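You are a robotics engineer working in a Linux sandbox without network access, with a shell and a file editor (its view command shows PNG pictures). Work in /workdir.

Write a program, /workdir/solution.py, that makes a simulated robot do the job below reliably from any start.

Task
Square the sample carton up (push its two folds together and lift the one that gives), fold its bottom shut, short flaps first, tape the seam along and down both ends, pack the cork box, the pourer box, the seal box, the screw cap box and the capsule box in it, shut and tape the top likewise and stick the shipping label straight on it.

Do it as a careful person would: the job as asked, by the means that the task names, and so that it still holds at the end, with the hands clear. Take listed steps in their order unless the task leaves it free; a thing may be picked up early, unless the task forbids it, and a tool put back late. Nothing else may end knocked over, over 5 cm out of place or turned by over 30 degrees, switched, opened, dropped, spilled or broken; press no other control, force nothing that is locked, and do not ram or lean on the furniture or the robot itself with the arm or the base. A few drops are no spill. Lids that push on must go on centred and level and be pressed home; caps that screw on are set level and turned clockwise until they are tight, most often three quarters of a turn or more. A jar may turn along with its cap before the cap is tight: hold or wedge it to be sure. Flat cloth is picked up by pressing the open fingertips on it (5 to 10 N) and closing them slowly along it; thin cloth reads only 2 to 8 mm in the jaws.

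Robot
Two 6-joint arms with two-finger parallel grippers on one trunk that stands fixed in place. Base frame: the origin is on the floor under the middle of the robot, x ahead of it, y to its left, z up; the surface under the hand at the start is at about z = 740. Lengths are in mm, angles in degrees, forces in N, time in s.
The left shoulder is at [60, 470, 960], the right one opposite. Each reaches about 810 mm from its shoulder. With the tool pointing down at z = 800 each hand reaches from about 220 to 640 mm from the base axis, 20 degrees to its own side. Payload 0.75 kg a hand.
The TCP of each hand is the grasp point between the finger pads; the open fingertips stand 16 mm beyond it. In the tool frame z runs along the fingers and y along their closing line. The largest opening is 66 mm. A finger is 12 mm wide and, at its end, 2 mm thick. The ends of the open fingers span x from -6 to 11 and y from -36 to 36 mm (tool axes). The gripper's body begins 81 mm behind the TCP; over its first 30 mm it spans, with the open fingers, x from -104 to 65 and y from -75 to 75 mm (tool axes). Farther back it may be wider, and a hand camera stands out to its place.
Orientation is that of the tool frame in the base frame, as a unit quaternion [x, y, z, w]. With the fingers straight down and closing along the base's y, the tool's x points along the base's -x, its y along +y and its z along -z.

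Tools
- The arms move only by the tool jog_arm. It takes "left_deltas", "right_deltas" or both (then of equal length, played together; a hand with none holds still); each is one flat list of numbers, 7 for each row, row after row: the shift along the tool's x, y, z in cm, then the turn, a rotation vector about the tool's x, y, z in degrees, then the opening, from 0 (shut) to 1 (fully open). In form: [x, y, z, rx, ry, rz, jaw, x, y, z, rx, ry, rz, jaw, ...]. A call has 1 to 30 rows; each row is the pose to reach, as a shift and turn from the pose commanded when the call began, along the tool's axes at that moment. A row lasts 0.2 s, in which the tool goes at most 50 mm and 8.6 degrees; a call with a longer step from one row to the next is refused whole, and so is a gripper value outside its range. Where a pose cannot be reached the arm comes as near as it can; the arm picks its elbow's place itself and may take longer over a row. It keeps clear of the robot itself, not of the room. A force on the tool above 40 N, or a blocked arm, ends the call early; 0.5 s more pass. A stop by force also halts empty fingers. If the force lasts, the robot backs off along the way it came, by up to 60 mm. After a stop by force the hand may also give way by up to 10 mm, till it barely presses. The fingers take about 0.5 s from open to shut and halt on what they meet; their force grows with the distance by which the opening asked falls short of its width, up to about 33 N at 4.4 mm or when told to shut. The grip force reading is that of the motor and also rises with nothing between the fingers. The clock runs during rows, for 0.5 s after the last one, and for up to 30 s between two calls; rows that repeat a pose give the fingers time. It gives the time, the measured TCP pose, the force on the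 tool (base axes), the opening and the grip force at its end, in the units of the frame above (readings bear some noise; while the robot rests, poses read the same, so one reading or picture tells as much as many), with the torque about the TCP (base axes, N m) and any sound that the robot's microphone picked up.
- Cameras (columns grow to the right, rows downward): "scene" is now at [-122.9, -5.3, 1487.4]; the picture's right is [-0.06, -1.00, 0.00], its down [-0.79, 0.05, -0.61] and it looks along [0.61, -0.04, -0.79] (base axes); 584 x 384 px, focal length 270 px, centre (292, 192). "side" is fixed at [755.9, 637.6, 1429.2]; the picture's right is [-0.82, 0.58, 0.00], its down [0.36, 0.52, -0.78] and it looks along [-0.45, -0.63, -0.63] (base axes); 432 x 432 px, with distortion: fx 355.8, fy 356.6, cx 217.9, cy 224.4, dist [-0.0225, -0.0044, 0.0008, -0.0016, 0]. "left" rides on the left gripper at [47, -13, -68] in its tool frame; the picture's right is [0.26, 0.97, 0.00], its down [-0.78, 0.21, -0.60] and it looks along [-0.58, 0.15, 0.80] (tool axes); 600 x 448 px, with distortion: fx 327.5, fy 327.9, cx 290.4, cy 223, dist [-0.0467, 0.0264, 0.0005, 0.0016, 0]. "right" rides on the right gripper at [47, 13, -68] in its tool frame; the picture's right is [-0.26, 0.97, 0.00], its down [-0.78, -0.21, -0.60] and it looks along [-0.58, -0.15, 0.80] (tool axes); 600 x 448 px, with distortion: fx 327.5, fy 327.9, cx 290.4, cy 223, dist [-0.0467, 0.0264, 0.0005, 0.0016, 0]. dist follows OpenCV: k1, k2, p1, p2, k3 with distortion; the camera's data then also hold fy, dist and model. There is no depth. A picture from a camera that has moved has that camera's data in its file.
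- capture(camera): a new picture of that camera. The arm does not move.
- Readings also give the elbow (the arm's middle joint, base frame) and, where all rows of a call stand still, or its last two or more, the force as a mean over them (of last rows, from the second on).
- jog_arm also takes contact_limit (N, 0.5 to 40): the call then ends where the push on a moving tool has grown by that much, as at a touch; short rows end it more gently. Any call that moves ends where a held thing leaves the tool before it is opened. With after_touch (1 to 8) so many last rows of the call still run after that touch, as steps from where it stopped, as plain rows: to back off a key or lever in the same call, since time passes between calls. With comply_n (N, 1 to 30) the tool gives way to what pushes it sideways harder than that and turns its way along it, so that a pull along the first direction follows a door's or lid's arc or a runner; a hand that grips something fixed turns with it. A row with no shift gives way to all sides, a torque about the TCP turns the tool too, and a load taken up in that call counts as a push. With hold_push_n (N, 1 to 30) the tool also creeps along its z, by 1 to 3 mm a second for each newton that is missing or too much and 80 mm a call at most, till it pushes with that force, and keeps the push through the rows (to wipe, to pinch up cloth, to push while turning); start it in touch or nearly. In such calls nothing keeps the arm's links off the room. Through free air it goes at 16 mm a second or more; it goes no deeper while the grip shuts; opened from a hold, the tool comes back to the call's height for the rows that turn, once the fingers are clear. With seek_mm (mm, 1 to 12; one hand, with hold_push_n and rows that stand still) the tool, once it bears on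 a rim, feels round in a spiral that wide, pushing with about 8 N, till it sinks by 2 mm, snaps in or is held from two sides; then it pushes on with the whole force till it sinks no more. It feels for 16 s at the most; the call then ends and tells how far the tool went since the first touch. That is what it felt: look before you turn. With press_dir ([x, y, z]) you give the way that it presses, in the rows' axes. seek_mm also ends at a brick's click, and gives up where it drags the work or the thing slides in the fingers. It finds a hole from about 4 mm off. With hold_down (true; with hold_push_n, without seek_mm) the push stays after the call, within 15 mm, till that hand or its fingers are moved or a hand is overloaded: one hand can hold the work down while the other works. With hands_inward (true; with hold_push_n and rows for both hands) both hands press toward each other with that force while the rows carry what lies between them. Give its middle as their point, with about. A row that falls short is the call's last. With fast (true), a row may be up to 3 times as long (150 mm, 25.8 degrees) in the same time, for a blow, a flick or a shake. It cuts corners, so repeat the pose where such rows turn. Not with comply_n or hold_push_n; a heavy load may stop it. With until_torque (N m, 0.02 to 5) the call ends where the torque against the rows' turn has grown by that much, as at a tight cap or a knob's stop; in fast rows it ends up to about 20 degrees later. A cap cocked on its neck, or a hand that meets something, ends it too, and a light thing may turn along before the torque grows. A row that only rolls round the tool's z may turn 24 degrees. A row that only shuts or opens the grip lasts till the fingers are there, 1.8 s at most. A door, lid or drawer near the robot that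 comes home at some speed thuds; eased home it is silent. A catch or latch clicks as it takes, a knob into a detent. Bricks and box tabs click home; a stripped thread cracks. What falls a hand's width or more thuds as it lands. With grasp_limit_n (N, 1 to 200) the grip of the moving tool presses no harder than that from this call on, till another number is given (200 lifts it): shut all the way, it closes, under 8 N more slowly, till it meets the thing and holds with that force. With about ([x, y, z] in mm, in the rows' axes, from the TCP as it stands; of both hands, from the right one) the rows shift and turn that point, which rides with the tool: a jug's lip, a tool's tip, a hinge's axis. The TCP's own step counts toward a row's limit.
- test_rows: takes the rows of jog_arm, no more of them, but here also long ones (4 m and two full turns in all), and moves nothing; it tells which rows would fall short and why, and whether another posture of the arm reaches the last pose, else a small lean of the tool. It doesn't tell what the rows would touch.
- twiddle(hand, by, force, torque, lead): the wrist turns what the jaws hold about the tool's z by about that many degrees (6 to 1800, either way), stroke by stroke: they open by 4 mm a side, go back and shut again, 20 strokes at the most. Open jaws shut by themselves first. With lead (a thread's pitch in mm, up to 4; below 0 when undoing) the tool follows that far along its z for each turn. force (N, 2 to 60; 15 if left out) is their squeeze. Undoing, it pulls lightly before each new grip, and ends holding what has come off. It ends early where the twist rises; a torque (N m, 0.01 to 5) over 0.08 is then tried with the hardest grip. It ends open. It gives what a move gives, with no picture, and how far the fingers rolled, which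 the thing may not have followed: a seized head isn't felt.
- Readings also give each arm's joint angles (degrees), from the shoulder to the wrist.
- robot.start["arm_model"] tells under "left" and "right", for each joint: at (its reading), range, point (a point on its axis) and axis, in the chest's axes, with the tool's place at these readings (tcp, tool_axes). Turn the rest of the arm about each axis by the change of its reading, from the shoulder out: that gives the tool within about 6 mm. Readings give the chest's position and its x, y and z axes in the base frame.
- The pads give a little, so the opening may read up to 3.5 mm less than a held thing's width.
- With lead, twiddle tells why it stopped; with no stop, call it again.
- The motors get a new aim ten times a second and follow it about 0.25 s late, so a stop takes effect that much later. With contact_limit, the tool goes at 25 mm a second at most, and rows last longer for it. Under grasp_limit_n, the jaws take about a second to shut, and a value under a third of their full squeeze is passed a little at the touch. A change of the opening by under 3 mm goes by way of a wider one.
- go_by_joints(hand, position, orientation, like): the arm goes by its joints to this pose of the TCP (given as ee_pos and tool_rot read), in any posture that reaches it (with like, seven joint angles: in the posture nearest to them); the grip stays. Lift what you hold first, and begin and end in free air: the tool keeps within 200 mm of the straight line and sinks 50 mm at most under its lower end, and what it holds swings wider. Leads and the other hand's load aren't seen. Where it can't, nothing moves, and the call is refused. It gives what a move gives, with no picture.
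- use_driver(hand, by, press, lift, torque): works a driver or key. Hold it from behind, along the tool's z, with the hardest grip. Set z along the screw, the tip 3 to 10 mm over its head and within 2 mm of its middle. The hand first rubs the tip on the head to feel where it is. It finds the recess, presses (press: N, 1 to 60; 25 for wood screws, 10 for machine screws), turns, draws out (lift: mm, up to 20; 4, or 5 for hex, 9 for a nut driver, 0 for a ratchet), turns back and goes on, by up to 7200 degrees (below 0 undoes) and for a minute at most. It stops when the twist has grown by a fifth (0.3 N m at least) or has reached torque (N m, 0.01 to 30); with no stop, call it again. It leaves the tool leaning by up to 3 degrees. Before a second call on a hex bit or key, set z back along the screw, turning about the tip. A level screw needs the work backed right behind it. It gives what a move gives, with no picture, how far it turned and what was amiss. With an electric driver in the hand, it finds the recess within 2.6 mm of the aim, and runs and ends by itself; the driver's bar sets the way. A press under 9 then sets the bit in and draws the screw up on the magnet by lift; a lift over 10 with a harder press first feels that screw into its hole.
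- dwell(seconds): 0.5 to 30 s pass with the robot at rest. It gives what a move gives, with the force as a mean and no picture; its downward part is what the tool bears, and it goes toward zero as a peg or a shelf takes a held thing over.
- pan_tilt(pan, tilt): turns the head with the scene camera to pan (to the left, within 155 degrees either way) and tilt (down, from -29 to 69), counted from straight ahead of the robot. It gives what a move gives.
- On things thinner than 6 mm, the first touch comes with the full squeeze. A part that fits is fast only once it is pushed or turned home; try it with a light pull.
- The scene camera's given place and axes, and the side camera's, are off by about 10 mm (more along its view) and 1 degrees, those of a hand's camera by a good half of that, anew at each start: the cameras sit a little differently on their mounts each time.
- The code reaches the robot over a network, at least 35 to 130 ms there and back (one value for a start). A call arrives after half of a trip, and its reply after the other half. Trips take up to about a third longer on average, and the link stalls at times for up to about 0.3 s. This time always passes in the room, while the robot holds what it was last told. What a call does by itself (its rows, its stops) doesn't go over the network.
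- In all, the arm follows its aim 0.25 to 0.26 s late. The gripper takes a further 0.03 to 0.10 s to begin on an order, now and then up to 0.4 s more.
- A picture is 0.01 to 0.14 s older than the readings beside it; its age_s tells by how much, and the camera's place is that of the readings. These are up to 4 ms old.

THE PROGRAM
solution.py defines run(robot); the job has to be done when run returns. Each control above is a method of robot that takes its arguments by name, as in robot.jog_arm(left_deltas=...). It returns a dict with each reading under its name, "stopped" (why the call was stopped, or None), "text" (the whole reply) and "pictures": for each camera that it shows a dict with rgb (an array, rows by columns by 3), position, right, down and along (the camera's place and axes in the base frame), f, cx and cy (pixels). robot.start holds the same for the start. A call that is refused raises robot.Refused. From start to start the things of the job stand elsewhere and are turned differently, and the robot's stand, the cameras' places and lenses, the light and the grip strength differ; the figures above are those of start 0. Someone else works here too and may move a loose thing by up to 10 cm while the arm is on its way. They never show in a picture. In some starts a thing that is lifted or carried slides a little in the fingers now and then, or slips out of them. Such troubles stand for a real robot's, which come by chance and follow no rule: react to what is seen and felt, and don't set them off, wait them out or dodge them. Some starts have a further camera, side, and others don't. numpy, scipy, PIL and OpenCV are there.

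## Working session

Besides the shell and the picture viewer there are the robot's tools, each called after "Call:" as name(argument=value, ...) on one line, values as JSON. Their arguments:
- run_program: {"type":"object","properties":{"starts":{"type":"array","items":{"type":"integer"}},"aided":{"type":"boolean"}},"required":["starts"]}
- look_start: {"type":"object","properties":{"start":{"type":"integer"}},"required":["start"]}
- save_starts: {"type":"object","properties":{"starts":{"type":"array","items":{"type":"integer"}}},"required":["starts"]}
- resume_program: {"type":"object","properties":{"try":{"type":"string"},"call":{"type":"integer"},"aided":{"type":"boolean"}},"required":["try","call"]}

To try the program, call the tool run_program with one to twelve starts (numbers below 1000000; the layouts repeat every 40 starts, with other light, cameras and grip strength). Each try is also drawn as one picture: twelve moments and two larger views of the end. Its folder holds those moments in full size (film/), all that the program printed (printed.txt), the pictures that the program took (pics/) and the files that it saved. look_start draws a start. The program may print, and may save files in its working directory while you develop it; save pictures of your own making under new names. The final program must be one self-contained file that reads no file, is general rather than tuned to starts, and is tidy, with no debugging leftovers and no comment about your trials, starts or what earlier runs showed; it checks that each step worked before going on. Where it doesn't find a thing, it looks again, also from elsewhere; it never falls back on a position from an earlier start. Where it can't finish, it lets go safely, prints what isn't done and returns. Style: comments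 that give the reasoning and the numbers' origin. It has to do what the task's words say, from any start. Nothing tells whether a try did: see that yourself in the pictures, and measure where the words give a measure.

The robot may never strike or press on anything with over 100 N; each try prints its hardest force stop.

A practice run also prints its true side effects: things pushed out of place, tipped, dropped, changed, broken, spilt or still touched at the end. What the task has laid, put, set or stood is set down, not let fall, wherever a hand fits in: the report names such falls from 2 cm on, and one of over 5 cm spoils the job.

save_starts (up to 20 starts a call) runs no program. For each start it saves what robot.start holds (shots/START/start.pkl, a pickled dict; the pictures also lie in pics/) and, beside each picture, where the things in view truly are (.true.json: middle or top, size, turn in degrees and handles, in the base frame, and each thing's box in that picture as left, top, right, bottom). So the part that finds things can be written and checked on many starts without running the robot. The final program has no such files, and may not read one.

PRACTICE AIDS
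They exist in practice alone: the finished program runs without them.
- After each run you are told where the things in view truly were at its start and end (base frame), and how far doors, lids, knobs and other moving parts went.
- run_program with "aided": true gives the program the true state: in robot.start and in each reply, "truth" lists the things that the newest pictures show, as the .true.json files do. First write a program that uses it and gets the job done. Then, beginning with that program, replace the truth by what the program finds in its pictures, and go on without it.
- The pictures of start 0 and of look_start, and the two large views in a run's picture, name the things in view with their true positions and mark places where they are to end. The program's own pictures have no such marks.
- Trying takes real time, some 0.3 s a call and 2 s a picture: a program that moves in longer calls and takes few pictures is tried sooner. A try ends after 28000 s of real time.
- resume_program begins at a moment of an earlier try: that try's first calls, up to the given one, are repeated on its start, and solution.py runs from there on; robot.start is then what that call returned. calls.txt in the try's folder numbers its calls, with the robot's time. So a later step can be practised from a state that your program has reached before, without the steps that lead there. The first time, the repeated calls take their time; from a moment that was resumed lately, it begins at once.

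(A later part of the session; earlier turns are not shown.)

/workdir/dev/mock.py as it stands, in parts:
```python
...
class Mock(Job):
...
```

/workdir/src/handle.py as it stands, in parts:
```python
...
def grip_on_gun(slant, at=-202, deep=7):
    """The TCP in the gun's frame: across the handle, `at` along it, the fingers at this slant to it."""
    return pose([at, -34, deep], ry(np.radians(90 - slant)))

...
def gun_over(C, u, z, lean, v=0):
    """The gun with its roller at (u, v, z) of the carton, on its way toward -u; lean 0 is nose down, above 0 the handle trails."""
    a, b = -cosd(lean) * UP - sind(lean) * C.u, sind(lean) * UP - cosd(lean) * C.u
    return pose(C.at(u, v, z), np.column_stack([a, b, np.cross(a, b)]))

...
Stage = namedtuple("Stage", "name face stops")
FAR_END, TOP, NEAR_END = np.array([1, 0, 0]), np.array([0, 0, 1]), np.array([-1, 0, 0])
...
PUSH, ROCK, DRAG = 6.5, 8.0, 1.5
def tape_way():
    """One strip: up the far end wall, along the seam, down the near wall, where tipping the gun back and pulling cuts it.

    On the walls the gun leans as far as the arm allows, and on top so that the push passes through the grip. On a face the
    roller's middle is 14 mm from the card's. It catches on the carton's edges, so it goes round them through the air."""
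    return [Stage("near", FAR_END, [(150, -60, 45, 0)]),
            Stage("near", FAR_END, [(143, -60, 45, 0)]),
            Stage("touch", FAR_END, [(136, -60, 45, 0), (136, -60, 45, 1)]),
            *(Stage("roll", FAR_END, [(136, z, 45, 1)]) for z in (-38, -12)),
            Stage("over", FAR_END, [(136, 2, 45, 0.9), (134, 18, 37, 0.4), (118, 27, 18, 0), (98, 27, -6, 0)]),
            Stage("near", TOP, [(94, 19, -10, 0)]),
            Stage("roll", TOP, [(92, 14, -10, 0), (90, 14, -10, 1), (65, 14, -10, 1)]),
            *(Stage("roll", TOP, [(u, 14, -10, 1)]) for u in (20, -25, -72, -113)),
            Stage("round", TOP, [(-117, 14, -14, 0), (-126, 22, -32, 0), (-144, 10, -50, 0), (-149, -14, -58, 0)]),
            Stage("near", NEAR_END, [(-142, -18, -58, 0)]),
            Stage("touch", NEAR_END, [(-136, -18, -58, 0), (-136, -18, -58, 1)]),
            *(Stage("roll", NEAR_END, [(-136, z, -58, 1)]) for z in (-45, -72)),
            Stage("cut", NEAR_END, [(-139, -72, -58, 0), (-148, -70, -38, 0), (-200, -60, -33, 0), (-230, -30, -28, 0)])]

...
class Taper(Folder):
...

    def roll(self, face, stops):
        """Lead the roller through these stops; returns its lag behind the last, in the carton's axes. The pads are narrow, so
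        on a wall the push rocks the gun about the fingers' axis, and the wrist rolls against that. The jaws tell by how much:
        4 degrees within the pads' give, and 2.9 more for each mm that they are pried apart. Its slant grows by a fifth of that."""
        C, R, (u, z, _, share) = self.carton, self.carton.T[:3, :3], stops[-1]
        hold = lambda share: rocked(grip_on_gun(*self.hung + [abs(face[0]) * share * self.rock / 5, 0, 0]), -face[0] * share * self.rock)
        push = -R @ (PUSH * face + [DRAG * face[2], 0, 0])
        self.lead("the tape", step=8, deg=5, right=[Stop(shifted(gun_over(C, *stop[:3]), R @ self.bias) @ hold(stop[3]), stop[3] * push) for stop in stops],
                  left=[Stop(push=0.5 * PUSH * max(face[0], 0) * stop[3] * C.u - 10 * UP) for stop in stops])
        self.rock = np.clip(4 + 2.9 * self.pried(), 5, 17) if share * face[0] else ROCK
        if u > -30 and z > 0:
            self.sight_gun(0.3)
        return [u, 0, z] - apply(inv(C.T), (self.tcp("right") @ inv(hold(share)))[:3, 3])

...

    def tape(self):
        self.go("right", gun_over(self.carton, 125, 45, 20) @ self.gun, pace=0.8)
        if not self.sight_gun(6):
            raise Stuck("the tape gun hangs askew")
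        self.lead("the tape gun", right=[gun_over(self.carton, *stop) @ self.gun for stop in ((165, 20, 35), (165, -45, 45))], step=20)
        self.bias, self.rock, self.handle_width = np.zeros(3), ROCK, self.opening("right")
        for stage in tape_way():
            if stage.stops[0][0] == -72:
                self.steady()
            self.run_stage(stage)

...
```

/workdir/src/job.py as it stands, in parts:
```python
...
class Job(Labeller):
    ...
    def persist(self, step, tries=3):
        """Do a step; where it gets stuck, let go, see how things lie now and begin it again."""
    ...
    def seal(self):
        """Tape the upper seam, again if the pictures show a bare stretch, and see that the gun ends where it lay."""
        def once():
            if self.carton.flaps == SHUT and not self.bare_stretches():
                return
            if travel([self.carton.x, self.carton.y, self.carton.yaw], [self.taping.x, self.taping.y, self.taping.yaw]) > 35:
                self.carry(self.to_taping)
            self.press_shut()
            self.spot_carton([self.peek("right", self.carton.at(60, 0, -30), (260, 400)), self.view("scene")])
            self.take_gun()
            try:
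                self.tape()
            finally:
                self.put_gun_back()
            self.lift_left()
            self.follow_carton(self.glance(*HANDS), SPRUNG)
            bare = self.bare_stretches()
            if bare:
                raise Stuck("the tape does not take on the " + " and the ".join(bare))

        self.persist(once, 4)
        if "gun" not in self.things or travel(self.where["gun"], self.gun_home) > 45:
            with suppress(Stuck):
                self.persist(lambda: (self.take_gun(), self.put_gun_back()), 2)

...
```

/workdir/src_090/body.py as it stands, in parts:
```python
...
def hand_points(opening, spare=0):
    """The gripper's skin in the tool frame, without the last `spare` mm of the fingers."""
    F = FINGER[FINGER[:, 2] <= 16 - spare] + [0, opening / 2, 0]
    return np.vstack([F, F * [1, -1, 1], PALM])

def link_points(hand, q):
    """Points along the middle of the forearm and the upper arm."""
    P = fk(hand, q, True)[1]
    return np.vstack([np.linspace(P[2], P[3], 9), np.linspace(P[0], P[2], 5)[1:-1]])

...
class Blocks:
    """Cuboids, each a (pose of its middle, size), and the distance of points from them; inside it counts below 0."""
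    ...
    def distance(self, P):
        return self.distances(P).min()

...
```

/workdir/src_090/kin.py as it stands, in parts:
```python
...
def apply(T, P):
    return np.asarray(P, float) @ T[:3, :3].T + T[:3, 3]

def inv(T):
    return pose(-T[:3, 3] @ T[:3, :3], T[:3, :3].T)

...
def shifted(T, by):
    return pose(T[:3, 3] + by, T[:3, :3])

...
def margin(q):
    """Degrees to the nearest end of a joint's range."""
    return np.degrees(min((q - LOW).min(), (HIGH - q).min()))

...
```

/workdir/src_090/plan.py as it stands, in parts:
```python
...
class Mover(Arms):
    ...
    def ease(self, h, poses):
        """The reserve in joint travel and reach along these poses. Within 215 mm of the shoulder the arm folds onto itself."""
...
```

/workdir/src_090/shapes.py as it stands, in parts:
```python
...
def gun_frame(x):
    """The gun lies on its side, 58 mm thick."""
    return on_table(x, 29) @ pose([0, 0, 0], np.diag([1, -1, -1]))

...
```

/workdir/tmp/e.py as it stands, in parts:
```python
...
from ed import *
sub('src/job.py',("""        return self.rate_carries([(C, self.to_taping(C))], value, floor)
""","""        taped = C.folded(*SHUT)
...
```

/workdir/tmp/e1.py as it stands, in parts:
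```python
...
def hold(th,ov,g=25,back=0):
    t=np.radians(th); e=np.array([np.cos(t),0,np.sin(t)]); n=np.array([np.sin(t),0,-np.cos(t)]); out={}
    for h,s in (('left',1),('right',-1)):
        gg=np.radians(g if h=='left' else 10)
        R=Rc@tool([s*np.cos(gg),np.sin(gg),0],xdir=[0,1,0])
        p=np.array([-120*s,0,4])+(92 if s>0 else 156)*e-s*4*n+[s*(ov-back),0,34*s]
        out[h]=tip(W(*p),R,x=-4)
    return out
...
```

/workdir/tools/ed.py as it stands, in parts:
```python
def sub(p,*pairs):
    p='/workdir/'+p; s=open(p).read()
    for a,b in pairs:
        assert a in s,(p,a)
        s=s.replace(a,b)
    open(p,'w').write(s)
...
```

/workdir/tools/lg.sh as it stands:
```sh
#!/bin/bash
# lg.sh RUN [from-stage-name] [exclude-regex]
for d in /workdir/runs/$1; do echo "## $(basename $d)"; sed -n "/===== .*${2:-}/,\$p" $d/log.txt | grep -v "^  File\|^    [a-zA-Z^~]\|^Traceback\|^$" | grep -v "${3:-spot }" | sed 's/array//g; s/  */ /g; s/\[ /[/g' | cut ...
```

```bash
cd /workdir && export OMP_NUM_THREADS=1 OPENBLAS_NUM_THREADS=1 && grep "tape \(left\|right\) end" runs/094_start55/log.txt | cut -c1-130; ONLY='touch|roll' python tools/seat.py 094_start55 | sed 's/axis.*F/F/'
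```

```text
346 v40 tape left end [25, 24, 25, 24, 8, 3, 0, 0, 0] None
346 v40 tape right end [11, 9, 10, 12, 13, 12, 13, 1, 0] None
0 touch 136 -60 [1 3 0] | op 23.8 seat [37, -209, 13, -11, 0] roller [134, -10, -58] F [-5.3, 1.3, -0.2]
0 roll 136 -38 [ 2 1 -2] | op 24.0 seat [38, -209, 13, -12, 0] roller [135, -10, -36] F [-6.4, 2.2, -0.8]
0 roll 136 -12 [ 2 -1 -1] | op 24.0 seat [38, -209, 13, -12, 0] roller [135, -8, -11] F [-6.8, 2.2, -0.8]
0 roll 65 14 [ 2 1 -2] | op 21.8 seat [37, -213, 13, 0, 0] roller [59, -1, 16] F [-1.0, 1.6, -8.2]
0 roll 20 14 [ 0 1 -2] | op 21.8 seat [37, -213, 13, 0, 0] roller [16, -2, 16] F [-1.0, 2.6, -8.4]
0 roll -25 14 [-4 -1 -2] | op 21.8 seat [38, -213, 13, -1, 0] roller [-22, -3, 16] F [-1.8, -0.2, -6.3]
0 roll -72 14 [-0 -4 -1] | op 21.8 seat [40, -212, 13, -2, -1] roller [-72, -3, 16] F [-1.7, -0.2, -6.0]
0 roll -113 14 [ 1 -3 -1] | op 21.8 seat [40, -213, 13, -2, -1] roller [-113, -6, 16] F [-1.6, -0.7, -6.1]
0 touch -136 -18 [-3 -1 -0] | op 24.2 seat [44, -214, 12, 13, -1] roller [-143, -12, -23] F [5.6, 0.5, -0.7]
0 roll -136 -45 [-2 2 -0] | op 25.0 seat [46, -214, 12, 15, -1] roller [-142, -19, -48] F [6.3, 1.3, -1.1]
0 roll -136 -72 [-2 -0 -2] | op 25.4 seat [46, -215, 12, 17, 0] roller [-143, -17, -75] F [6.8, 1.3, -1.1]
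1 touch 136 -60 [ 2 3 -1] | op 23.6 seat [38, -209, 13, -10, 1] roller [134, -7, -59] F [-5.6, 1.7, -0.6]
1 roll 136 -38 [1 3 0] | op 24.0 seat [39, -209, 13, -11, 1] roller [135, -9, -38] F [-6.6, 2.7, -1.2]
1 roll 136 -12 [ 1 -1 -1] | op 24.0 seat [39, -209, 13, -12, 0] roller [135, -7, -10] F [-6.9, 2.6, -1.1]
1 roll 65 14 [ 1 2 -2] | op 21.8 seat [37, -212, 14, -1, -1] roller [61, -1, 16] F [-1.2, 1.7, -8.1]
1 roll 20 14 [ 0 2 -2] | op 21.8 seat [37, -212, 14, -1, -1] roller [17, -3, 16] F [-1.1, 2.7, -8.3]
1 roll -25 14 [-3 -2 -1] | op 21.8 seat [38, -212, 13, -1, 0] roller [-22, 0, 16] F [-1.8, -0.3, -6.1]
1 roll -72 14 [-1 -5 -1] | op 21.8 seat [39, -212, 13, -1, -1] roller [-72, 1, 16] F [-1.9, -0.6, -6.1]
1 roll -113 14 [ 1 -1 -1] | op 21.8 seat [39, -212, 13, -2, -1] roller [-114, -2, 16] F [-1.6, -0.7, -5.9]
1 touch -136 -18 [-3 -1 -0] | op 24.0 seat [43, -214, 12, 13, -1] roller [-142, -6, -23] F [5.4, 0.5, -0.7]
1 roll -136 -45 [-3 4 1] | op 24.4 seat [43, -214, 12, 16, 1] roller [-143, -11, -52] F [6.6, 1.9, -0.8]
1 roll -136 -72 [-3 3 -2] | op 24.4 seat [44, -214, 12, 14, -1] roller [-142, -14, -75] F [7.2, 2.5, -1.3]
2 touch 136 -60 [ 5 2 -4] | op 23.6 seat [37, -209, 13, -10, 0] roller [135, -4, -55] F [-4.6, 1.8, -0.8]
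2 touch 136 -60 [ 5 -0 -1] | op 24.0 seat [37, -209, 12, -11, 0] roller [134, -2, -59] F [-6.8, 1.7, -1.5]
2 roll 136 -38 [5 1 2] | op 24.2 seat [38, -209, 13, -11, 1] roller [135, -4, -39] F [-6.6, 1.9, -0.7]
2 roll 136 -12 [ 5 0 -2] | op 24.2 seat [38, -209, 12, -10, 1] roller [134, -3, -9] F [-6.8, 2.4, -1.1]
2 roll 65 14 [-0 0 -2] | op 21.8 seat [37, -213, 13, 0, 0] roller [66, 1, 16] F [-1.2, 1.3, -7.9]
2 roll 20 14 [-0 3 -2] | op 21.8 seat [36, -213, 13, 0, 0] roller [22, -1, 16] F [-1.2, 2.4, -8.2]
2 roll -25 14 [-1 -4 -2] | op 21.8 seat [37, -213, 13, 1, 0] roller [-25, 6, 16] F [-1.6, -0.5, -6.3]
2 roll -72 14 [-1 -2 -2] | op 21.8 seat [37, -213, 13, 0, 0] roller [-70, 3, 16] F [-1.6, -0.4, -6.2]
2 roll -113 14 [-0 -2 -2] | op 21.8 seat [37, -213, 12, -1, 0] roller [-110, 4, 16] F [-1.6, -1.1, -5.7]
2 touch -136 -18 [ 2 -1 2] | op 24.4 seat [42, -215, 12, 13, -1] roller [-141, -6, -25] F [6.4, 0.4, -0.7]
2 touch -136 -18 [ 4 -0 -1] | op 25.2 seat [43, -215, 12, 16, -1] roller [-143, -8, -21] F [6.0, 0.4, -0.4]
2 roll -136 -45 [ 4 4 -3] | op 25.2 seat [43, -215, 12, 15, 0] roller [-142, -12, -45] F [7.1, 2.0, -0.9]
2 roll -136 -72 [ 4 2 -1] | op 25.2 seat [43, -215, 12, 15, -1] roller [-141, -11, -73] F [7.2, 2.3, -1.2]
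```

```bash
cd /workdir && tools/lg.sh 090_start106 "4 seal" "spot \|watch near\|watch top\|gun in hand" | head -60
```

```text
## 090_start106
268 ===== 4 seal t 491.9 cpu 52
274 v110 carton [374.1 -193.6 -49.3 0.4 87. 87.1 49.2 50.5] 76.7
274 true c[378, -191, 876] yaw -48.3 tilt 0.0 th 89.9 [87, 87, 50, 51]
276 watch pressed lF[2,-4,-11][-1,2,1] rF[0,3,-5][3,-5,9] c[378, -192, 876] yaw -48.1 tilt 0.1 th 89.9 [90, 90, 90, 90]
279 v113 carton [371.4 -191.8 -49.3 -0.3 90. 90. 90.2 89.8] 92.8
279 true c[378, -192, 876] yaw -48.1 tilt 0.0 th 89.9 [90, 90, 90, 90]
279 v113 reach the tape gun 0 5.0
285 v115 reach the tape gun 0 5.3
287 REPLY None ["right hand out of reach, approached as far as the arm can: row 2 (row 2: the arm would meet the robot's body; short by 14.0 mm and 1.0 degrees)"]
290 v115 trouble the tape gun is not in the jaws None
295 v116 carton [366.8 -152. -61.3 -0.2 90. 90. 89.6 89.2] 77.5
295 true no truth
295 v116 carton [365.4 -150.4 -62.9 0.3 87. 87. 51. 50.2] 85.0
295 true no truth
295 v116 carry the carton (0, (58, 58, 58)) 18.3
295 v116 carry the carton (0, (35, 35, 35)) 25.0
304 v119 carton [366.4 -148.6 -64.1 0.8 87. 87. 51.2 49.1] 67.9
304 true c[371, -147, 876] yaw -62.5 tilt 0.0 th 89.9 [88, 88, 52, 52]
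306 watch carrying lF[3,-7,-2][3,-2,7] rF[-3,8,0][1,-3,0] c[375, -149, 877] yaw -63.9 tilt 0.1 th 89.9 [87, 87, 52, 52]
308 watch carrying lF[4,-5,-1][3,-2,7] rF[-3,8,-1][0,-5,0] c[377, -190, 884] yaw -49.9 tilt 2.6 th 89.9 [87, 87, 52, 52]
310 watch carrying lF[4,-5,-2][2,-4,10] rF[-4,8,-1][0,-6,0] c[377, -191, 876] yaw -50.2 tilt 0.1 th 89.9 [87, 87, 52, 52]
312 watch carrying lF[0,-1,-1][1,1,1] rF[0,1,0][0,-3,-2] c[376, -188, 876] yaw -49.9 tilt 0.0 th 89.9 [87, 87, 52, 52]
315 v126 carton [370.5 -195.2 -51. -2.3 87.1 87. 51.1 42.3] 55.6
315 true c[376, -188, 876] yaw -49.9 tilt 0.0 th 89.9 [87, 87, 52, 52]
321 v128 carton [373. -190.2 -50.8 -1.5 87.2 83.2 49.9 51. ] 72.8
321 true c[377, -188, 876] yaw -49.9 tilt 0.1 th 89.9 [87, 87, 52, 52]
323 watch pressed lF[4,-7,-12][-6,2,1] rF[0,1,1][1,-3,-2] c[375, -188, 876] yaw -49.9 tilt 0.1 th 89.9 [90, 90, 90, 90]
326 v131 carton [369.5 -188.1 -50.9 -0.4 90. 90. 89.9 89.4] 94.8
326 true c[376, -188, 876] yaw -49.9 tilt 0.0 th 89.9 [90, 90, 90, 90]
326 v131 reach the tape gun 0 5.1
333 v133 reach the tape gun 0 5.3
335 REPLY None ["right hand out of reach, approached as far as the arm can: row 2 (row 2: the arm would meet the robot's body; short by 10.0 mm and 0.0 degrees)"]
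338 v133 trouble the tape gun is not in the jaws None
343 v134 carton [367.5 -146. -60.1 -0.1 90. 90. 89.8 89.9] 82.8
343 true no truth
343 v134 carton [366.6 -145.6 -60.3 0.2 87. 87. 51. 49.4] 86.0
343 true no truth
343 v134 carry the carton (0, (58, 58, 58)) 18.3
343 v134 carry the carton (0, (35, 35, 35)) 25.0
352 v137 carton [367.9 -144.4 -61.4 0.1 87. 87. 50.6 50. ] 67.0
352 true c[372, -142, 876] yaw -60.0 tilt 0.1 th 89.9 [88, 87, 52, 52]
354 watch carrying lF[4,-7,-4][2,-6,15] rF[-4,9,-1][2,-5,0] c[376, -147, 878] yaw -61.3 tilt 0.5 th 89.9 [87, 87, 52, 52]
356 watch carrying lF[5,-4,-4][0,-7,17] rF[-4,8,-1][1,-6,0] c[378, -192, 889] yaw -49.7 tilt 0.3 th 89.9 [87, 87, 52, 52]
358 watch carrying lF[5,-2,-3][-2,-10,18] rF[-5,9,-1][2,-8,1] c[378, -194, 877] yaw -49.7 tilt 0.2 th 89.9 [87, 87, 52, 52]
360 watch carrying lF[0,0,-2][2,-4,10] rF[1,0,0][-1,0,0] c[377, -190, 876] yaw -49.6 tilt 0.0 th 89.9 [87, 87, 52, 52]
363 v144 carton [371.9 -195.5 -50. -0.8 87.6 87. 51.8 48.3] 64.4
363 true c[377, -190, 876] yaw -49.6 tilt 0.0 th 89.9 [87, 87, 52, 52]
369 v146 carton [373.1 -192.3 -50.6 -0.3 87. 87.1 49.8 51.3] 75.5
369 true c[377, -190, 876] yaw -49.6 tilt 0.1 th 89.9 [87, 87, 52, 52]
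370 force {'left': [2.6, -7.8, 31.9]}
371 watch pressed lF[4,-6,-12][-5,2,1] rF[0,0,0][0,-1,0] c[375, -192, 876] yaw -49.5 tilt 0.0 th 89.8 [90, 90, 90, 90]
372 force {'left': [1.6, -7.3, 30.8]}
374 v149 carton [369.9 -190.6 -50.5 -0.4 90. 90. 90. 89.4] 88.8
374 true c[374, -192, 876] yaw -49.5 tilt 0.1 th 89.8 [90, 90, 90, 90]
374 v149 reach the tape gun 0 5.0
375 force {'left': [1.6, -5.0, 28.6]}
376 force {'left': [1.4, -5.7, 28.1]}
376 REPLY None ["right hand out of reach, approached as far as the arm can: row 12 (row 12: the arm would meet the robot's body; short by 3.0 mm and 1.0 degrees)"]
377 force {'left': [2.7, -4.1, 28.6]}
```

```bash
cd /workdir && export OMP_NUM_THREADS=1 OPENBLAS_NUM_THREADS=1
python - <<'E'
import sys; sys.path.insert(0,'tools')
from ed import *
sub('src/handle.py',
("    def roll(self, face, stops):","    def roll(self, face, stops):"),
("shifted(gun_over(C, *stop[:3]), R @ self.bias)","shifted(gun_over(C, *stop[:3], v), R @ self.bias)"),
("        push = -R @ (PUSH * face + [DRAG * face[2], 0, 0])\n","        push, v = -R @ (PUSH * face + [DRAG * face[2], 0, 0]), self.lanes[face[0]]\n"),
("return [u, 0, z] - apply(inv(C.T), (self.tcp(\"right\") @ inv(hold(share)))[:3, 3])","return [u, v, z] - apply(inv(C.T), (self.tcp(\"right\") @ inv(hold(share)))[:3, 3])"),
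("    def tape(self):\n","""    def tape(self, aside=0):
        \"\"\"The gun can only slip in its seat toward -v, and on the walls no camera sees that; so there it aims a little toward +v.\"\"\"
        self.lanes = {1: 3 + aside, 0: 0, -1: 6 + aside}
"""),
('Stage("round", TOP,','Stage("round", NEAR_END,'))
sub('src/job.py',("                self.tape()\n","                self.tape(next(asides))\n"),
("        self.persist(once, 4)\n        if \"gun\"","        asides = iter((0, 4, -6, 8))\n        self.persist(once, 4)\n        if \"gun\""))
E
cat tmp/d1.py; sed -n 1,60p dev/mock.py; grep -n "def gun_frame" -A6 src/*.py; sed -n 1,67p src/kin.py
```

```text
import sys; sys.path[:0]=['/workdir/dev']
from mock import *
from multiprocessing import Pool
def steps(A): A.lay_out(); A.square(); A.close_bottom(); A.seal(); A.turn_over(); A.fill(); A.close_top(); A.seal(); A.label()
def one(n):
    A,err,t=dry(n,steps,len(sys.argv)==2)
    g=lambda w:[f'{np.round(b if np.ndim(b[0])==0 else b[0]).astype(int).tolist()}:{t:.0f}'.replace(' ','') for a,b,t in A.notes if a.startswith(w) and b is not None]
    return ' '.join(map(str,[n,f'{t:.0f}s',round(A.inside_table(np.array([400,-100]))),'T',*g('tape the'),'B',*g('fold the'),'P',*g('pack the'),'F',*g('square the'),'S',*g('set the'),'D',len([1 for a,b,t in A.notes if a.startswith('draw')]),err]))
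if __name__=='__main__':
    for r in Pool(2).imap(one,list(map(int,sys.argv[1:])) or range(40)): print(r,flush=True)
"""dry run of the planning over the layouts: no physics, no pictures"""
import sys; sys.path[:0]=['/workdir/src','/workdir/dev']
from job import *
import pickle, time, traceback
np.set_printoptions(precision=1,suppress=True,linewidth=220,legacy='1.25')
LAY=pickle.load(open('/workdir/dev/layouts.pkl','rb'))
class Failed(Exception): pass
class Mock(Job):
    def __init__(s,n,verbose=False):
        class R: start={f'{h}_{k}':v for h in HANDS for k,v in (('joint angles',angles_of(h,PARKED[h])),('ee_pos',fk(h,PARKED[h])[:3,3]),('opening',66))}
        Mover.__init__(s,R()); s.where,s.carton,s.notes,s.verbose={},None,[],verbose
        s.mount={h:pose([47,13*SIDE[h],-68],Rot.from_matrix(np.array([[-.26*SIDE[h],.97,0],[-.78,-.21*SIDE[h],-.6],[-.58,-.15*SIDE[h],.8]]).T).as_matrix()) for h in HANDS}
        for k,x in LAY[n].items():
            if k=='rims': s.rims=x
            else: s.put('flat carton' if k=='flat' else k,x)
        s.gun_home=s.where['gun']; s.holding={}; s.shear=0; s.flaps_seen=np.full(4,90.)
    def read_joints(s,h): return s.goal[h] if hasattr(s,'goal') else PARKED[h]
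    def call(s,name,**k): s.calls+=1; return dict(stopped=None,text='')
    def report(s,r): pass
    def view(s,c): s.calls+=1
    def note(s,what,best=None,top=None):
        s.notes.append((what,best,top))
        if s.verbose: print('  ',what,best,top and round(top,1))
    def spot(s,name,views,sure=0): return 0
    def spot_carton(s,views,*a): return 0
    def check_hold(s,h,n): pass
    def check_gun(s): pass
    def in_carton(s,n,v): return True
    def sight_gun(s,x): return True
    def bare_stretches(s): return []
    def label_turn(s): return 0
    def let_go(s,*h): raise Failed(s.notes[-1][1])
    def fit_carton(s,views,blocks,x,leeway): return Fit(np.array(x[0],float),1)
    def holds(s,h,name): return True
    def tips(s,style):
        t=Job.tips(s,style)
        return {'left':np.array([0,0,743.8]),'right':np.array([0,0,742])} if t['right'][2]<745 else t
def dry(n,steps,verbose=False):
    t0=time.time(); A=Mock(n,verbose); err=''
    try: steps(A)
    except (Stuck,Failed) as e: err='STUCK '+str(e)
    return A,err,time.time()-t0
def from_ck(name,verbose=True):
    d=pickle.load(open(f'/workdir/ck/{name}.pkl','rb')); A=Mock(0,verbose); SHOULDER.update(d.pop('_sh')); A.__dict__.update(d); A.verbose=verbose; return A
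src/shapes.py:48:def gun_frame(x):
src/shapes.py-49-    """The gun lies on its side, 58 mm thick."""
src/shapes.py-50-    return on_table(x, 29) @ pose([0, 0, 0], np.diag([1, -1, -1]))
src/shapes.py-51-
src/shapes.py-52-def bulk(name, x):
src/shapes.py-53-    """The blocks that a thing at (x, y, yaw) fills."""
src/shapes.py-54-    T = on_table(x)
import numpy as np
from scipy.spatial.transform import Rotation as Rot

# ---- Geometry ----

UP = np.array([0.0, 0.0, 1.0])

def sind(a):
    return np.sin(np.radians(a))

def cosd(a):
    return np.cos(np.radians(a))

def wrap(a, period=360):
    return (a + period / 2) % period - period / 2

def heading(v):
    return np.degrees(np.arctan2(v[1], v[0]))

def unit(v):
    v = np.asarray(v, float)
    return v / np.linalg.norm(v)

def rx(a):
    """Like ry and rz, this takes radians."""
    c, s = np.cos(a), np.sin(a)
    return np.array([[1, 0, 0], [0, c, -s], [0, s, c]])

def ry(a):
    c, s = np.cos(a), np.sin(a)
    return np.array([[c, 0, s], [0, 1, 0], [-s, 0, c]])

def rz(a):
    c, s = np.cos(a), np.sin(a)
    return np.array([[c, -s, 0], [s, c, 0], [0, 0, 1]])

def yawed(deg):
    return rz(np.radians(deg))

def turn(axis, deg):
    return Rot.from_rotvec(unit(axis) * np.radians(deg)).as_matrix()

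def pose(p, R=np.eye(3)):
    T = np.eye(4)
    T[:3, :3], T[:3, 3] = R, p
    return T

def apply(T, P):
    return np.asarray(P, float) @ T[:3, :3].T + T[:3, 3]

def inv(T):
    return pose(-T[:3, 3] @ T[:3, :3], T[:3, :3].T)

def gap(A, B):
    """The distance and the angle between two poses."""
    return np.linalg.norm(A[:3, 3] - B[:3, 3]), np.degrees(Rot.from_matrix(A[:3, :3].T @ B[:3, :3]).magnitude())

def blend(A, B, f):
    v = Rot.from_matrix(A[:3, :3].T @ B[:3, :3]).as_rotvec()
    return pose(A[:3, 3] + f * (B[:3, 3] - A[:3, 3]), A[:3, :3] @ Rot.from_rotvec(f * v).as_matrix())

def shifted(T, by):
    return pose(T[:3, 3] + by, T[:3, :3])

def backed(T, by):
    return shifted(T, -by * T[:3, 2])
```

```bash
cd /workdir && export OMP_NUM_THREADS=1 OPENBLAS_NUM_THREADS=1 && cat > tmp/k2.py <<'E'
import sys; sys.path[:0]=['/workdir/dev']
from mock import *
plat=Blocks(FIXED[1:])
for n in range(40):
    A=Mock(n); x=A.where['gun']; G=gun_frame(x); out=[]
    for s in (50,58,66):
        T=G@grip_on_gun(s); out.append(f"{plat.distance(apply(T,hand_points(53))):.0f}/{plat.distance(link_points('right',ik('right',T)))-32:.0f}/{A.ease('right',[T]):.0f}/{margin(ik('right',T)):.0f}")
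    H=shifted(G@GUN_TAKEN,110*UP)
    print(n,np.round(x).astype(int).tolist(),(G@GUN_TAKEN)[:2,3].round(),*out,end='\n' if n%2 else '  ||  ')
E
python tmp/k2.py; grep -h "would meet the robot's body" runs/08[5-9]*/log.txt runs/090*/log.txt -c | tr '\n' ' '; grep "would meet the robot's body" runs/08[7-9]*/log.txt runs/090*/log.txt | sed 's/REPLY.*arm can//' | cut -c1-150 | head -30
```

```text
0 [566, -485, 29] [ 373. -553.] 40/70/18/32 45/72/22/23 54/74/17/17  ||  1 [649, -500, -1] [ 448. -462.] 105/69/0/0 111/71/4/4 121/71/-1/-1
2 [661, -573, 11] [ 456. -578.] 112/67/22/22 118/68/14/14 127/69/12/12  ||  3 [678, -706, 0] [ 476. -671.] 134/63/18/18 140/64/13/13 149/64/16/16
4 [652, -586, 9] [ 447. -583.] 103/67/22/22 109/69/13/13 118/69/11/11  ||  5 [620, -496, 29] [ 427. -563.] 93/67/30/30 99/69/23/23 107/70/19/19
6 [544, -687, 3] [ 341. -663.] -3/61/20/30 3/72/21/21 14/73/15/15  ||  7 [630, -636, -2] [ 429. -595.] 86/69/22/22 92/70/10/10 102/71/6/6
8 [624, -637, 10] [ 419. -637.] 74/67/26/26 80/69/18/18 90/69/16/16  ||  9 [615, -511, 20] [ 414. -550.] 73/69/27/28 79/71/18/18 88/72/13/13
10 [640, -621, 3] [ 436. -599.] 93/68/22/22 99/69/12/12 108/70/9/9  ||  11 [633, -536, 12] [ 429. -545.] 85/69/25/25 91/71/14/14 100/71/9/9
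12 [567, -576, 10] [ 362. -577.] 18/71/4/30 24/73/10/19 33/75/11/11  ||  13 [732, -644, -3] [ 533. -598.] 189/62/10/10 195/62/5/5 204/62/14/14
14 [624, -506, 23] [ 425. -554.] 86/68/28/28 92/70/19/19 100/71/15/15  ||  15 [574, -673, 10] [ 369. -675.] 39/68/30/30 42/69/23/23 49/70/19/19
16 [696, -685, -4] [ 496. -637.] 153/64/14/14 159/64/8/8 168/64/13/13  ||  17 [628, -466, 20] [ 427. -504.] 87/69/24/26 92/71/15/15 101/72/10/10
18 [528, -640, 31] [ 337. -715.] 74/63/37/37 79/65/39/39 84/67/34/34  ||  19 [664, -696, 10] [ 459. -698.] 127/61/27/27 132/63/23/23 140/63/24/24
20 [562, -479, 8] [ 357. -475.] 13/68/-19/11 19/75/-10/14 28/76/1/5  ||  21 [633, -532, -2] [ 432. -492.] 89/70/-1/-1 95/72/1/1 105/72/-3/-3
22 [694, -596, -1] [ 492. -560.] 149/66/15/15 155/67/4/4 165/67/7/7  ||  23 [635, -638, -13] [ 446. -559.] 102/69/-5/-5 108/70/-4/-4 117/71/-4/-4
24 [640, -523, 12] [ 435. -530.] 91/69/24/24 97/71/12/12 106/71/7/7  ||  25 [579, -641, 10] [ 374. -643.] 30/69/29/29 36/71/21/21 45/72/16/16
26 [543, -642, -9] [ 349. -577.] 4/63/-13/16 10/75/-4/18 20/76/5/5  ||  27 [655, -538, 5] [ 451. -522.] 107/69/21/21 113/70/8/8 122/70/4/4
28 [617, -664, 19] [ 415. -698.] 111/63/34/34 113/64/29/29 117/65/27/27  ||  29 [616, -550, 10] [ 411. -553.] 67/70/19/26 73/72/15/15 82/72/8/8
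30 [523, -633, 10] [ 318. -634.] -13/51/9/32 -12/73/13/23 -3/75/16/16  ||  31 [658, -540, 31] [ 467. -615.] 140/62/34/34 145/64/29/29 152/64/27/27
32 [650, -618, -9] [ 455. -554.] 111/68/3/3 117/70/5/5 126/70/1/1  ||  33 [680, -599, 11] [ 475. -603.] 131/65/21/21 137/66/15/15 146/66/15/15
34 [686, -500, 5] [ 482. -483.] 138/67/12/12 144/68/4/4 153/68/4/4  ||  35 [722, -616, 6] [ 517. -603.] 173/62/16/16 179/63/11/11 189/63/16/16
36 [617, -546, 22] [ 418. -592.] 78/67/29/29 84/69/22/22 93/70/18/18  ||  37 [590, -560, 10] [ 385. -562.] 41/71/9/29 47/73/17/17 56/74/9/9
38 [626, -640, 11] [ 421. -644.] 77/66/27/27 83/68/19/19 92/69/17/17  ||  39 [647, -546, 16] [ 444. -570.] 101/67/25/25 107/69/16/16 116/69/14/14
0 0 0 0 0 0 0 0 0 0 6 0 0 0 0 1 0 0 31 0 28 5 24 0 0 0 0 0 0 runs/087_start58/log.txt:90 : row 3 (row 3: the arm would meet the robot's body; short by 5.0 mm and 0.0 degrees)"]
runs/087_start70/log.txt:127 : row 17 (row 17: the arm would meet the robot's body; short by 9.0 mm and 3.0 degrees)"]
runs/087_start70/log.txt:417 : row 17 (row 17: the arm would meet the robot's body; short by 9.0 mm and 6.0 degrees)"]
runs/087_start70/log.txt:418 : row 1 (row 1: the arm would meet the robot's body; short by 8.0 mm and 5.0 degrees)"]
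runs/087_start70/log.txt:419 : row 1 (row 1: the arm would meet the robot's body; short by 9.0 mm and 5.0 degrees)"]
runs/087_start70/log.txt:420 : row 1 (row 1: the arm would meet the robot's body; short by 11.0 mm and 5.0 degrees)"]
runs/087_start70/log.txt:423 : row 2 (row 2: the arm would meet the robot's body; short by 14.0 mm and 1.0 degrees)"]
runs/087_start70/log.txt:430 : row 20 (row 20: the arm would meet the robot's body; short by 10.0 mm and 1.0 degrees)"]
runs/087_start70/log.txt:431 : row 1 (row 1: the arm would meet the robot's body; short by 11.0 mm and 1.0 degrees)"]
runs/087_start70/log.txt:432 : row 1 (row 1: the arm would meet the robot's body; short by 11.0 mm and 1.0 degrees)"]
runs/087_start70/log.txt:433 : row 1 (row 1: the arm would meet the robot's body; short by 11.0 mm and 1.0 degrees)"]
runs/087_start70/log.txt:436 : row 2 (row 2: the arm would meet the robot's body; short by 13.0 mm and 0.0 degrees)"]
runs/087_start70/log.txt:443 : row 20 (row 20: the arm would meet the robot's body; short by 11.0 mm and 1.0 degrees)"]
runs/087_start70/log.txt:444 : row 1 (row 1: the arm would meet the robot's body; short by 13.0 mm and 2.0 degrees)"]
runs/087_start70/log.txt:445 : row 1 (row 1: the arm would meet the robot's body; short by 11.0 mm and 2.0 degrees)"]
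runs/087_start70/log.txt:446 : row 1 (row 1: the arm would meet the robot's body; short by 12.0 mm and 2.0 degrees)"]
runs/087_start70/log.txt:449 : row 1 (row 1: the arm would meet the robot's body; short by 5.0 mm and 0.0 degrees)"]
runs/087_start70/log.txt:456 : row 20 (row 20: the arm would meet the robot's body; short by 12.0 mm and 1.0 degrees)"]
runs/087_start70/log.txt:457 : row 1 (row 1: the arm would meet the robot's body; short by 11.0 mm and 1.0 degrees)"]
runs/087_start70/log.txt:458 : row 1 (row 1: the arm would meet the robot's body; short by 11.0 mm and 1.0 degrees)"]
runs/087_start70/log.txt:459 : row 1 (row 1: the arm would meet the robot's body; short by 11.0 mm and 1.0 degrees)"]
runs/087_start70/log.txt:462 : row 2 (row 2: the arm would meet the robot's body; short by 14.0 mm and 0.0 degrees)"]
runs/087_start70/log.txt:469 : row 20 (row 20: the arm would meet the robot's body; short by 12.0 mm and 1.0 degrees)"]
runs/087_start70/log.txt:470 : row 1 (row 1: the arm would meet the robot's body; short by 11.0 mm and 1.0 degrees)"]
runs/087_start70/log.txt:471 : row 1 (row 1: the arm would meet the robot's body; short by 11.0 mm and 1.0 degrees)"]
runs/087_start70/log.txt:472 : row 1 (row 1: the arm would meet the robot's body; short by 11.0 mm and 2.0 degrees)"]
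runs/087_start70/log.txt:475 : row 1 (row 1: the arm would meet the robot's body; short by 9.0 mm and 0.0 degrees)"]
runs/087_start70/log.txt:482 : row 20 (row 20: the arm would meet the robot's body; short by 10.0 mm and 1.0 degrees)"]
runs/087_start70/log.txt:483 : row 1 (row 1: the arm would meet the robot's body; short by 12.0 mm and 1.0 degrees)"]
runs/087_start70/log.txt:484 : row 1 (row 1: the arm would meet the robot's body; short by 11.0 mm and 1.0 degrees)"]
```

```bash
cd /workdir && tools/lg.sh 090_start106 "4 seal" "spot \|watch near\|watch top\|gun in hand\|force {\| true " | sed -n '38,70p'; tools/lg.sh 090_start106 "2 square" "spot " | grep -n "no free way" ; grep -h "no free way" runs/090_start106/printed.txt; cat src/carry.py | sed -n 1,125p
```

```text
371 watch pressed lF[4,-6,-12][-5,2,1] rF[0,0,0][0,-1,0] c[375, -192, 876] yaw -49.5 tilt 0.0 th 89.8 [90, 90, 90, 90]
374 v149 carton [369.9 -190.6 -50.5 -0.4 90. 90. 90. 89.4] 88.8
374 v149 reach the tape gun 0 5.0
376 REPLY None ["right hand out of reach, approached as far as the arm can: row 12 (row 12: the arm would meet the robot's body; short by 3.0 mm and 1.0 degrees)"]
379 v151 reach the tape gun 0 5.3
381 REPLY None ["right hand out of reach, approached as far as the arm can: row 2 (row 2: the arm would meet the robot's body; short by 11.0 mm and 0.0 degrees)"]
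384 v151 trouble the tape gun is not in the jaws None
389 v152 carton [377.8 -135.3 -71. 0.2 90. 90. 89.6 89.1] 85.0
389 v152 carton [376.4 -134.1 -71.7 0.5 87. 87. 50.5 49.1] 87.6
389 v152 carry the carton (0, (50, 50, 50)) 16.1
389 v152 carry the carton (0, (35, 35, 35)) 25.0
397 v155 carton [377.9 -133.4 -71.9 0.1 87. 87. 51.1 50. ] 70.0
399 watch carrying lF[0,-6,-2][8,-2,11] rF[-3,9,0][3,-4,-1] c[386, -136, 877] yaw -71.8 tilt 0.1 th 89.8 [88, 88, 52, 52]
401 watch carrying lF[3,-3,-2][5,-5,15] rF[-6,8,0][3,-8,-2] c[379, -196, 887] yaw -48.8 tilt 0.4 th 89.9 [87, 87, 52, 52]
403 watch carrying lF[3,-3,-3][4,-6,16] rF[-6,8,0][3,-8,-1] c[379, -195, 876] yaw -48.8 tilt 0.0 th 89.9 [87, 87, 52, 51]
405 watch carrying lF[-2,1,-2][6,-2,9] rF[-1,0,1][1,0,-2] c[378, -191, 876] yaw -48.5 tilt 0.0 th 89.9 [87, 87, 52, 51]
408 v162 carton [372.6 -193.7 -49.5 -0.1 87. 87. 51.8 49.6] 70.8
411 v164 carton [374.4 -194. -49.6 0.3 87. 87.1 50.2 51.1] 73.1
413 watch pressed lF[1,-2,-11][-2,0,1] rF[-2,0,1][2,-1,-2] c[376, -193, 876] yaw -48.4 tilt 0.0 th 89.9 [90, 90, 90, 90]
416 v167 carton [371.8 -191.6 -49.6 -0.5 90. 90. 90.2 89.6] 78.8
416 v167 reach the tape gun 0 5.1
422 v169 reach the tape gun 0 5.3
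424 REPLY None ["right hand out of reach, approached as far as the arm can: row 2 (row 2: the arm would meet the robot's body; short by 11.0 mm and 1.0 degrees)"]
 ~~~~~~~~~~~~~~~^^
arms.Stuck: the tape gun is not in the jaws
33:166 v60 trouble the right arm finds no free way to [375. -411. 833.] None
Trying again, as the right arm finds no free way to [ 375. -411.  833.].
from look import *
from contextlib import suppress

# ---- Carrying the carton between both hands ----

SIDE = {"left": -1, "right": 1}
# The left jaws are open and the right ones nearly shut. That makes three points of touch, none of which can come off.
CLASP = {"left": 1.0, "right": 0.25}
# The packed carton weighs about 6 N; two pads pressed on with 7 N each bear that by friction, and the walls do not mind.
SQUEEZE = 7.0

def middle(C):
    """The frame in the middle of the four walls, square to the end walls."""
    return C.T @ pose([0, 0, -LONG_WALL / 2], yawed(-C.skew))

def clasp(h, M, tilt, roll, out=0, high=0, skew=0):
    """Both fingertips `out` from the end wall on this hand's side, pointing down by `tilt`, so that their edge touches."""
    wall = SIDE[h] * (LENGTH / 2 * yawed(skew)[:, 0] + [CARD / 2 + out + 6.5 * abs(sind(tilt)), 0, 0])
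    return M @ tip_at(wall + high * UP, aimed(90 + 90 * SIDE[h], tilt, roll))

def poses_of(stops):
    return [stop.pose for stop in stops]

# frames, skews: the carton on its way; tilts: choices for the hands' tilt when it has turned by 0, 90 and 180 degrees;
# high: where on the walls they press; result: the Carton afterwards.
Carry = namedtuple("Carry", "frames skews tilts high result")

def shifting(C, place):
    """Lift it a little and set it down, squared, at this place."""
    to = C.placed(place.x, place.y, place.yaw)
    a, b, share = middle(C), middle(to), np.linspace(0, 1, 9)
    return Carry([a] + [shifted(blend(a, b, f), 12 * UP) for f in share] + [b], C.skew * np.r_[1, np.maximum(1 - 2 * share, 0), 0],
                 [(t, t, t) for t in (35, 42, 28, 50, 58, 15)], 0, to)

def overturning(C, to):
    """Turn it about its seam toward the robot and set it down as `to`. Its open flaps reach 163 mm from that axis, hence the
    height. The fingertips roll on the walls meanwhile, so the hands come from above at both ends."""
    frames = [middle(C)]
    for f in np.linspace(0, 1, 19):
        z = np.interp(f, [0, 0.15, 0.55, 1], [155, 180, 180, UPRIGHT - LONG_WALL / 2 + 25])
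        x, y, yaw = np.add([C.x, C.y, C.yaw], f * np.subtract([to.x, to.y, to.yaw], [C.x, C.y, C.yaw]))
        frames.append(pose([x, y, TABLE + z], yawed(yaw) @ rx(np.pi * f)))
    frames.append(shifted(frames[-1], -27 * UP))
    return Carry(frames, np.zeros(21), [(a, m, -b) for b in (38, 44, 30) for a in (25, 40, 10) for m in (0, -15, 15, -30, 30)], -12, to)

def carry_way(h, carry, roll, tilts):
    frames, n = carry.frames, len(carry.frames)
    t = np.interp(np.degrees(np.arccos(np.clip([M[2, 2] for M in frames], -1, 1))), [0, 90, 180], tilts)
    steps = [(0, 30, 0), (0, 0, 0)] + [(i, -1, SQUEEZE) for i in range(n)] + [(-1, 2, 0), (-1, 30, 0)]
    return [Stop(clasp(h, frames[i], t[i], roll, out, carry.high, carry.skews[i]), -SIDE[h] * force * frames[i][:3, 0]) for i, out, force in steps]

class Carrier(Looker):
    def lead(self, what, **kw):
        """A move that must not be stopped."""
        if self.move(**kw):
            raise Stuck(f"{what} does not give")

    def let_go(self, *hands):
        """Stop pressing, open the jaws a little and back away from whatever the hands touch."""
        for h in hands or HANDS:
            self.push[h], self.point[h] = FREE, FINGERTIP
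            self.held[h], self.load[h] = np.zeros((0, 3)), None
            self.resync(h)
            T = self.want(h)
            ways = ([shifted(backed(T, f * back), f * up * UP) for f in (0.5, 1)] for back, up in ((70, 25), (45, 50), (0, 70), (40, 0), (0, 30), (0, 0)))
            way = best_of(ways, lambda way, floor: self.ease(h, [T, *way]), min(self.ease(h, [T]) - 3, 0))[1]
            with suppress(Stuck):
                self.move(**{h: [Stop(jaw=min(1.0, self.opening(h) / 66 + 0.3)), *way]}, step=14)

    def approach(self, plan, jaws, frame, look):
        """Go to the start of the ways that plan() gives and look again, since things get moved while the arm is under way.
        Up to 12 mm the ways are shifted along with frame() and returned; beyond that they are planned anew. Where the
        thing doesn't show from there, look() has sought it from elsewhere, and the fourth time that has to do."""
        for last in (False, False, False, True):
            ways, before = plan(), frame()
            for h in ways:
                self.go(h, as_stop(ways[h][0]).pose, jaw=jaws[h])
            self.settle(*ways, tol=2)
            if last or look(self.glance(*ways)) < 12:
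                D = frame() @ inv(before)
                return {h: [w._replace(pose=D @ w.pose) if isinstance(w, Stop) else D @ w for w in way] for h, way in ways.items()}

    def follow(self, name, h, views):
        """Like spot, but where these views fail, look from elsewhere."""
        off = self.spot(name, views)
        if off is None:
            self.seek(name, h)
        return np.inf if off is None else off

    def follow_carton(self, views, *other_flaps):
        off = self.spot_carton(views, *other_flaps)
        for h in HANDS:
            if off is None:
                views = views[1:] + [self.peek(h, self.carton.at(0, 0, 0), (330, 480))]
                off = self.spot_carton([self.view("scene")] + views, *other_flaps)
        if off is None:
            raise Stuck("the carton is not standing as it should")
        return off

    def carry_options(self, h, C, carry, room):
        """The styles (roll, tilts) of a carry, and their rating: the hand's body must also clear the carton's own flaps."""
        own = Blocks([(inv(carry.frames[0]) @ T, size) for T, size in C.blocks()])
        shape, stub = hand_points(66 * CLASP[h]), hand_points(66 * CLASP[h], 45)

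        def rate(option, floor):
            gaps = [own.distance(apply(clasp(h, np.eye(4), t, option[0], 0, carry.high, C.skew), stub)) for t in option[1]]
            return min(min(gaps) + 4, self.rate(h, poses_of(carry_way(h, carry, *option)), shape, room, floor))

        return [(roll, t) for t in carry.tilts for roll in (0, 180)], rate

    def carry(self, make):
        """Clasp the standing carton by its end walls and lead it as make(carton) says."""
        def plan():
            carry, room = make(self.carton), self.room(["carton"])
            return {h: carry_way(h, carry, *self.choose("carry the carton", *self.carry_options(h, self.carton, carry, room))) for h in HANDS}

        ways = self.approach(plan, CLASP, lambda: self.carton.T, self.follow_carton)
        for part, step in ((slice(0, 3), 10), (slice(3, -3), 18), (slice(-3, -2), 8), (slice(-2, None), 10)):
            self.lead("the carton", **{h: ways[h][part] for h in HANDS}, step=step, deg=6)
            self.watch("carrying")
        self.place(make(self.carton).result)
        self.follow_carton(self.glance(*HANDS))

    def watch(self, tag):
        pass
```

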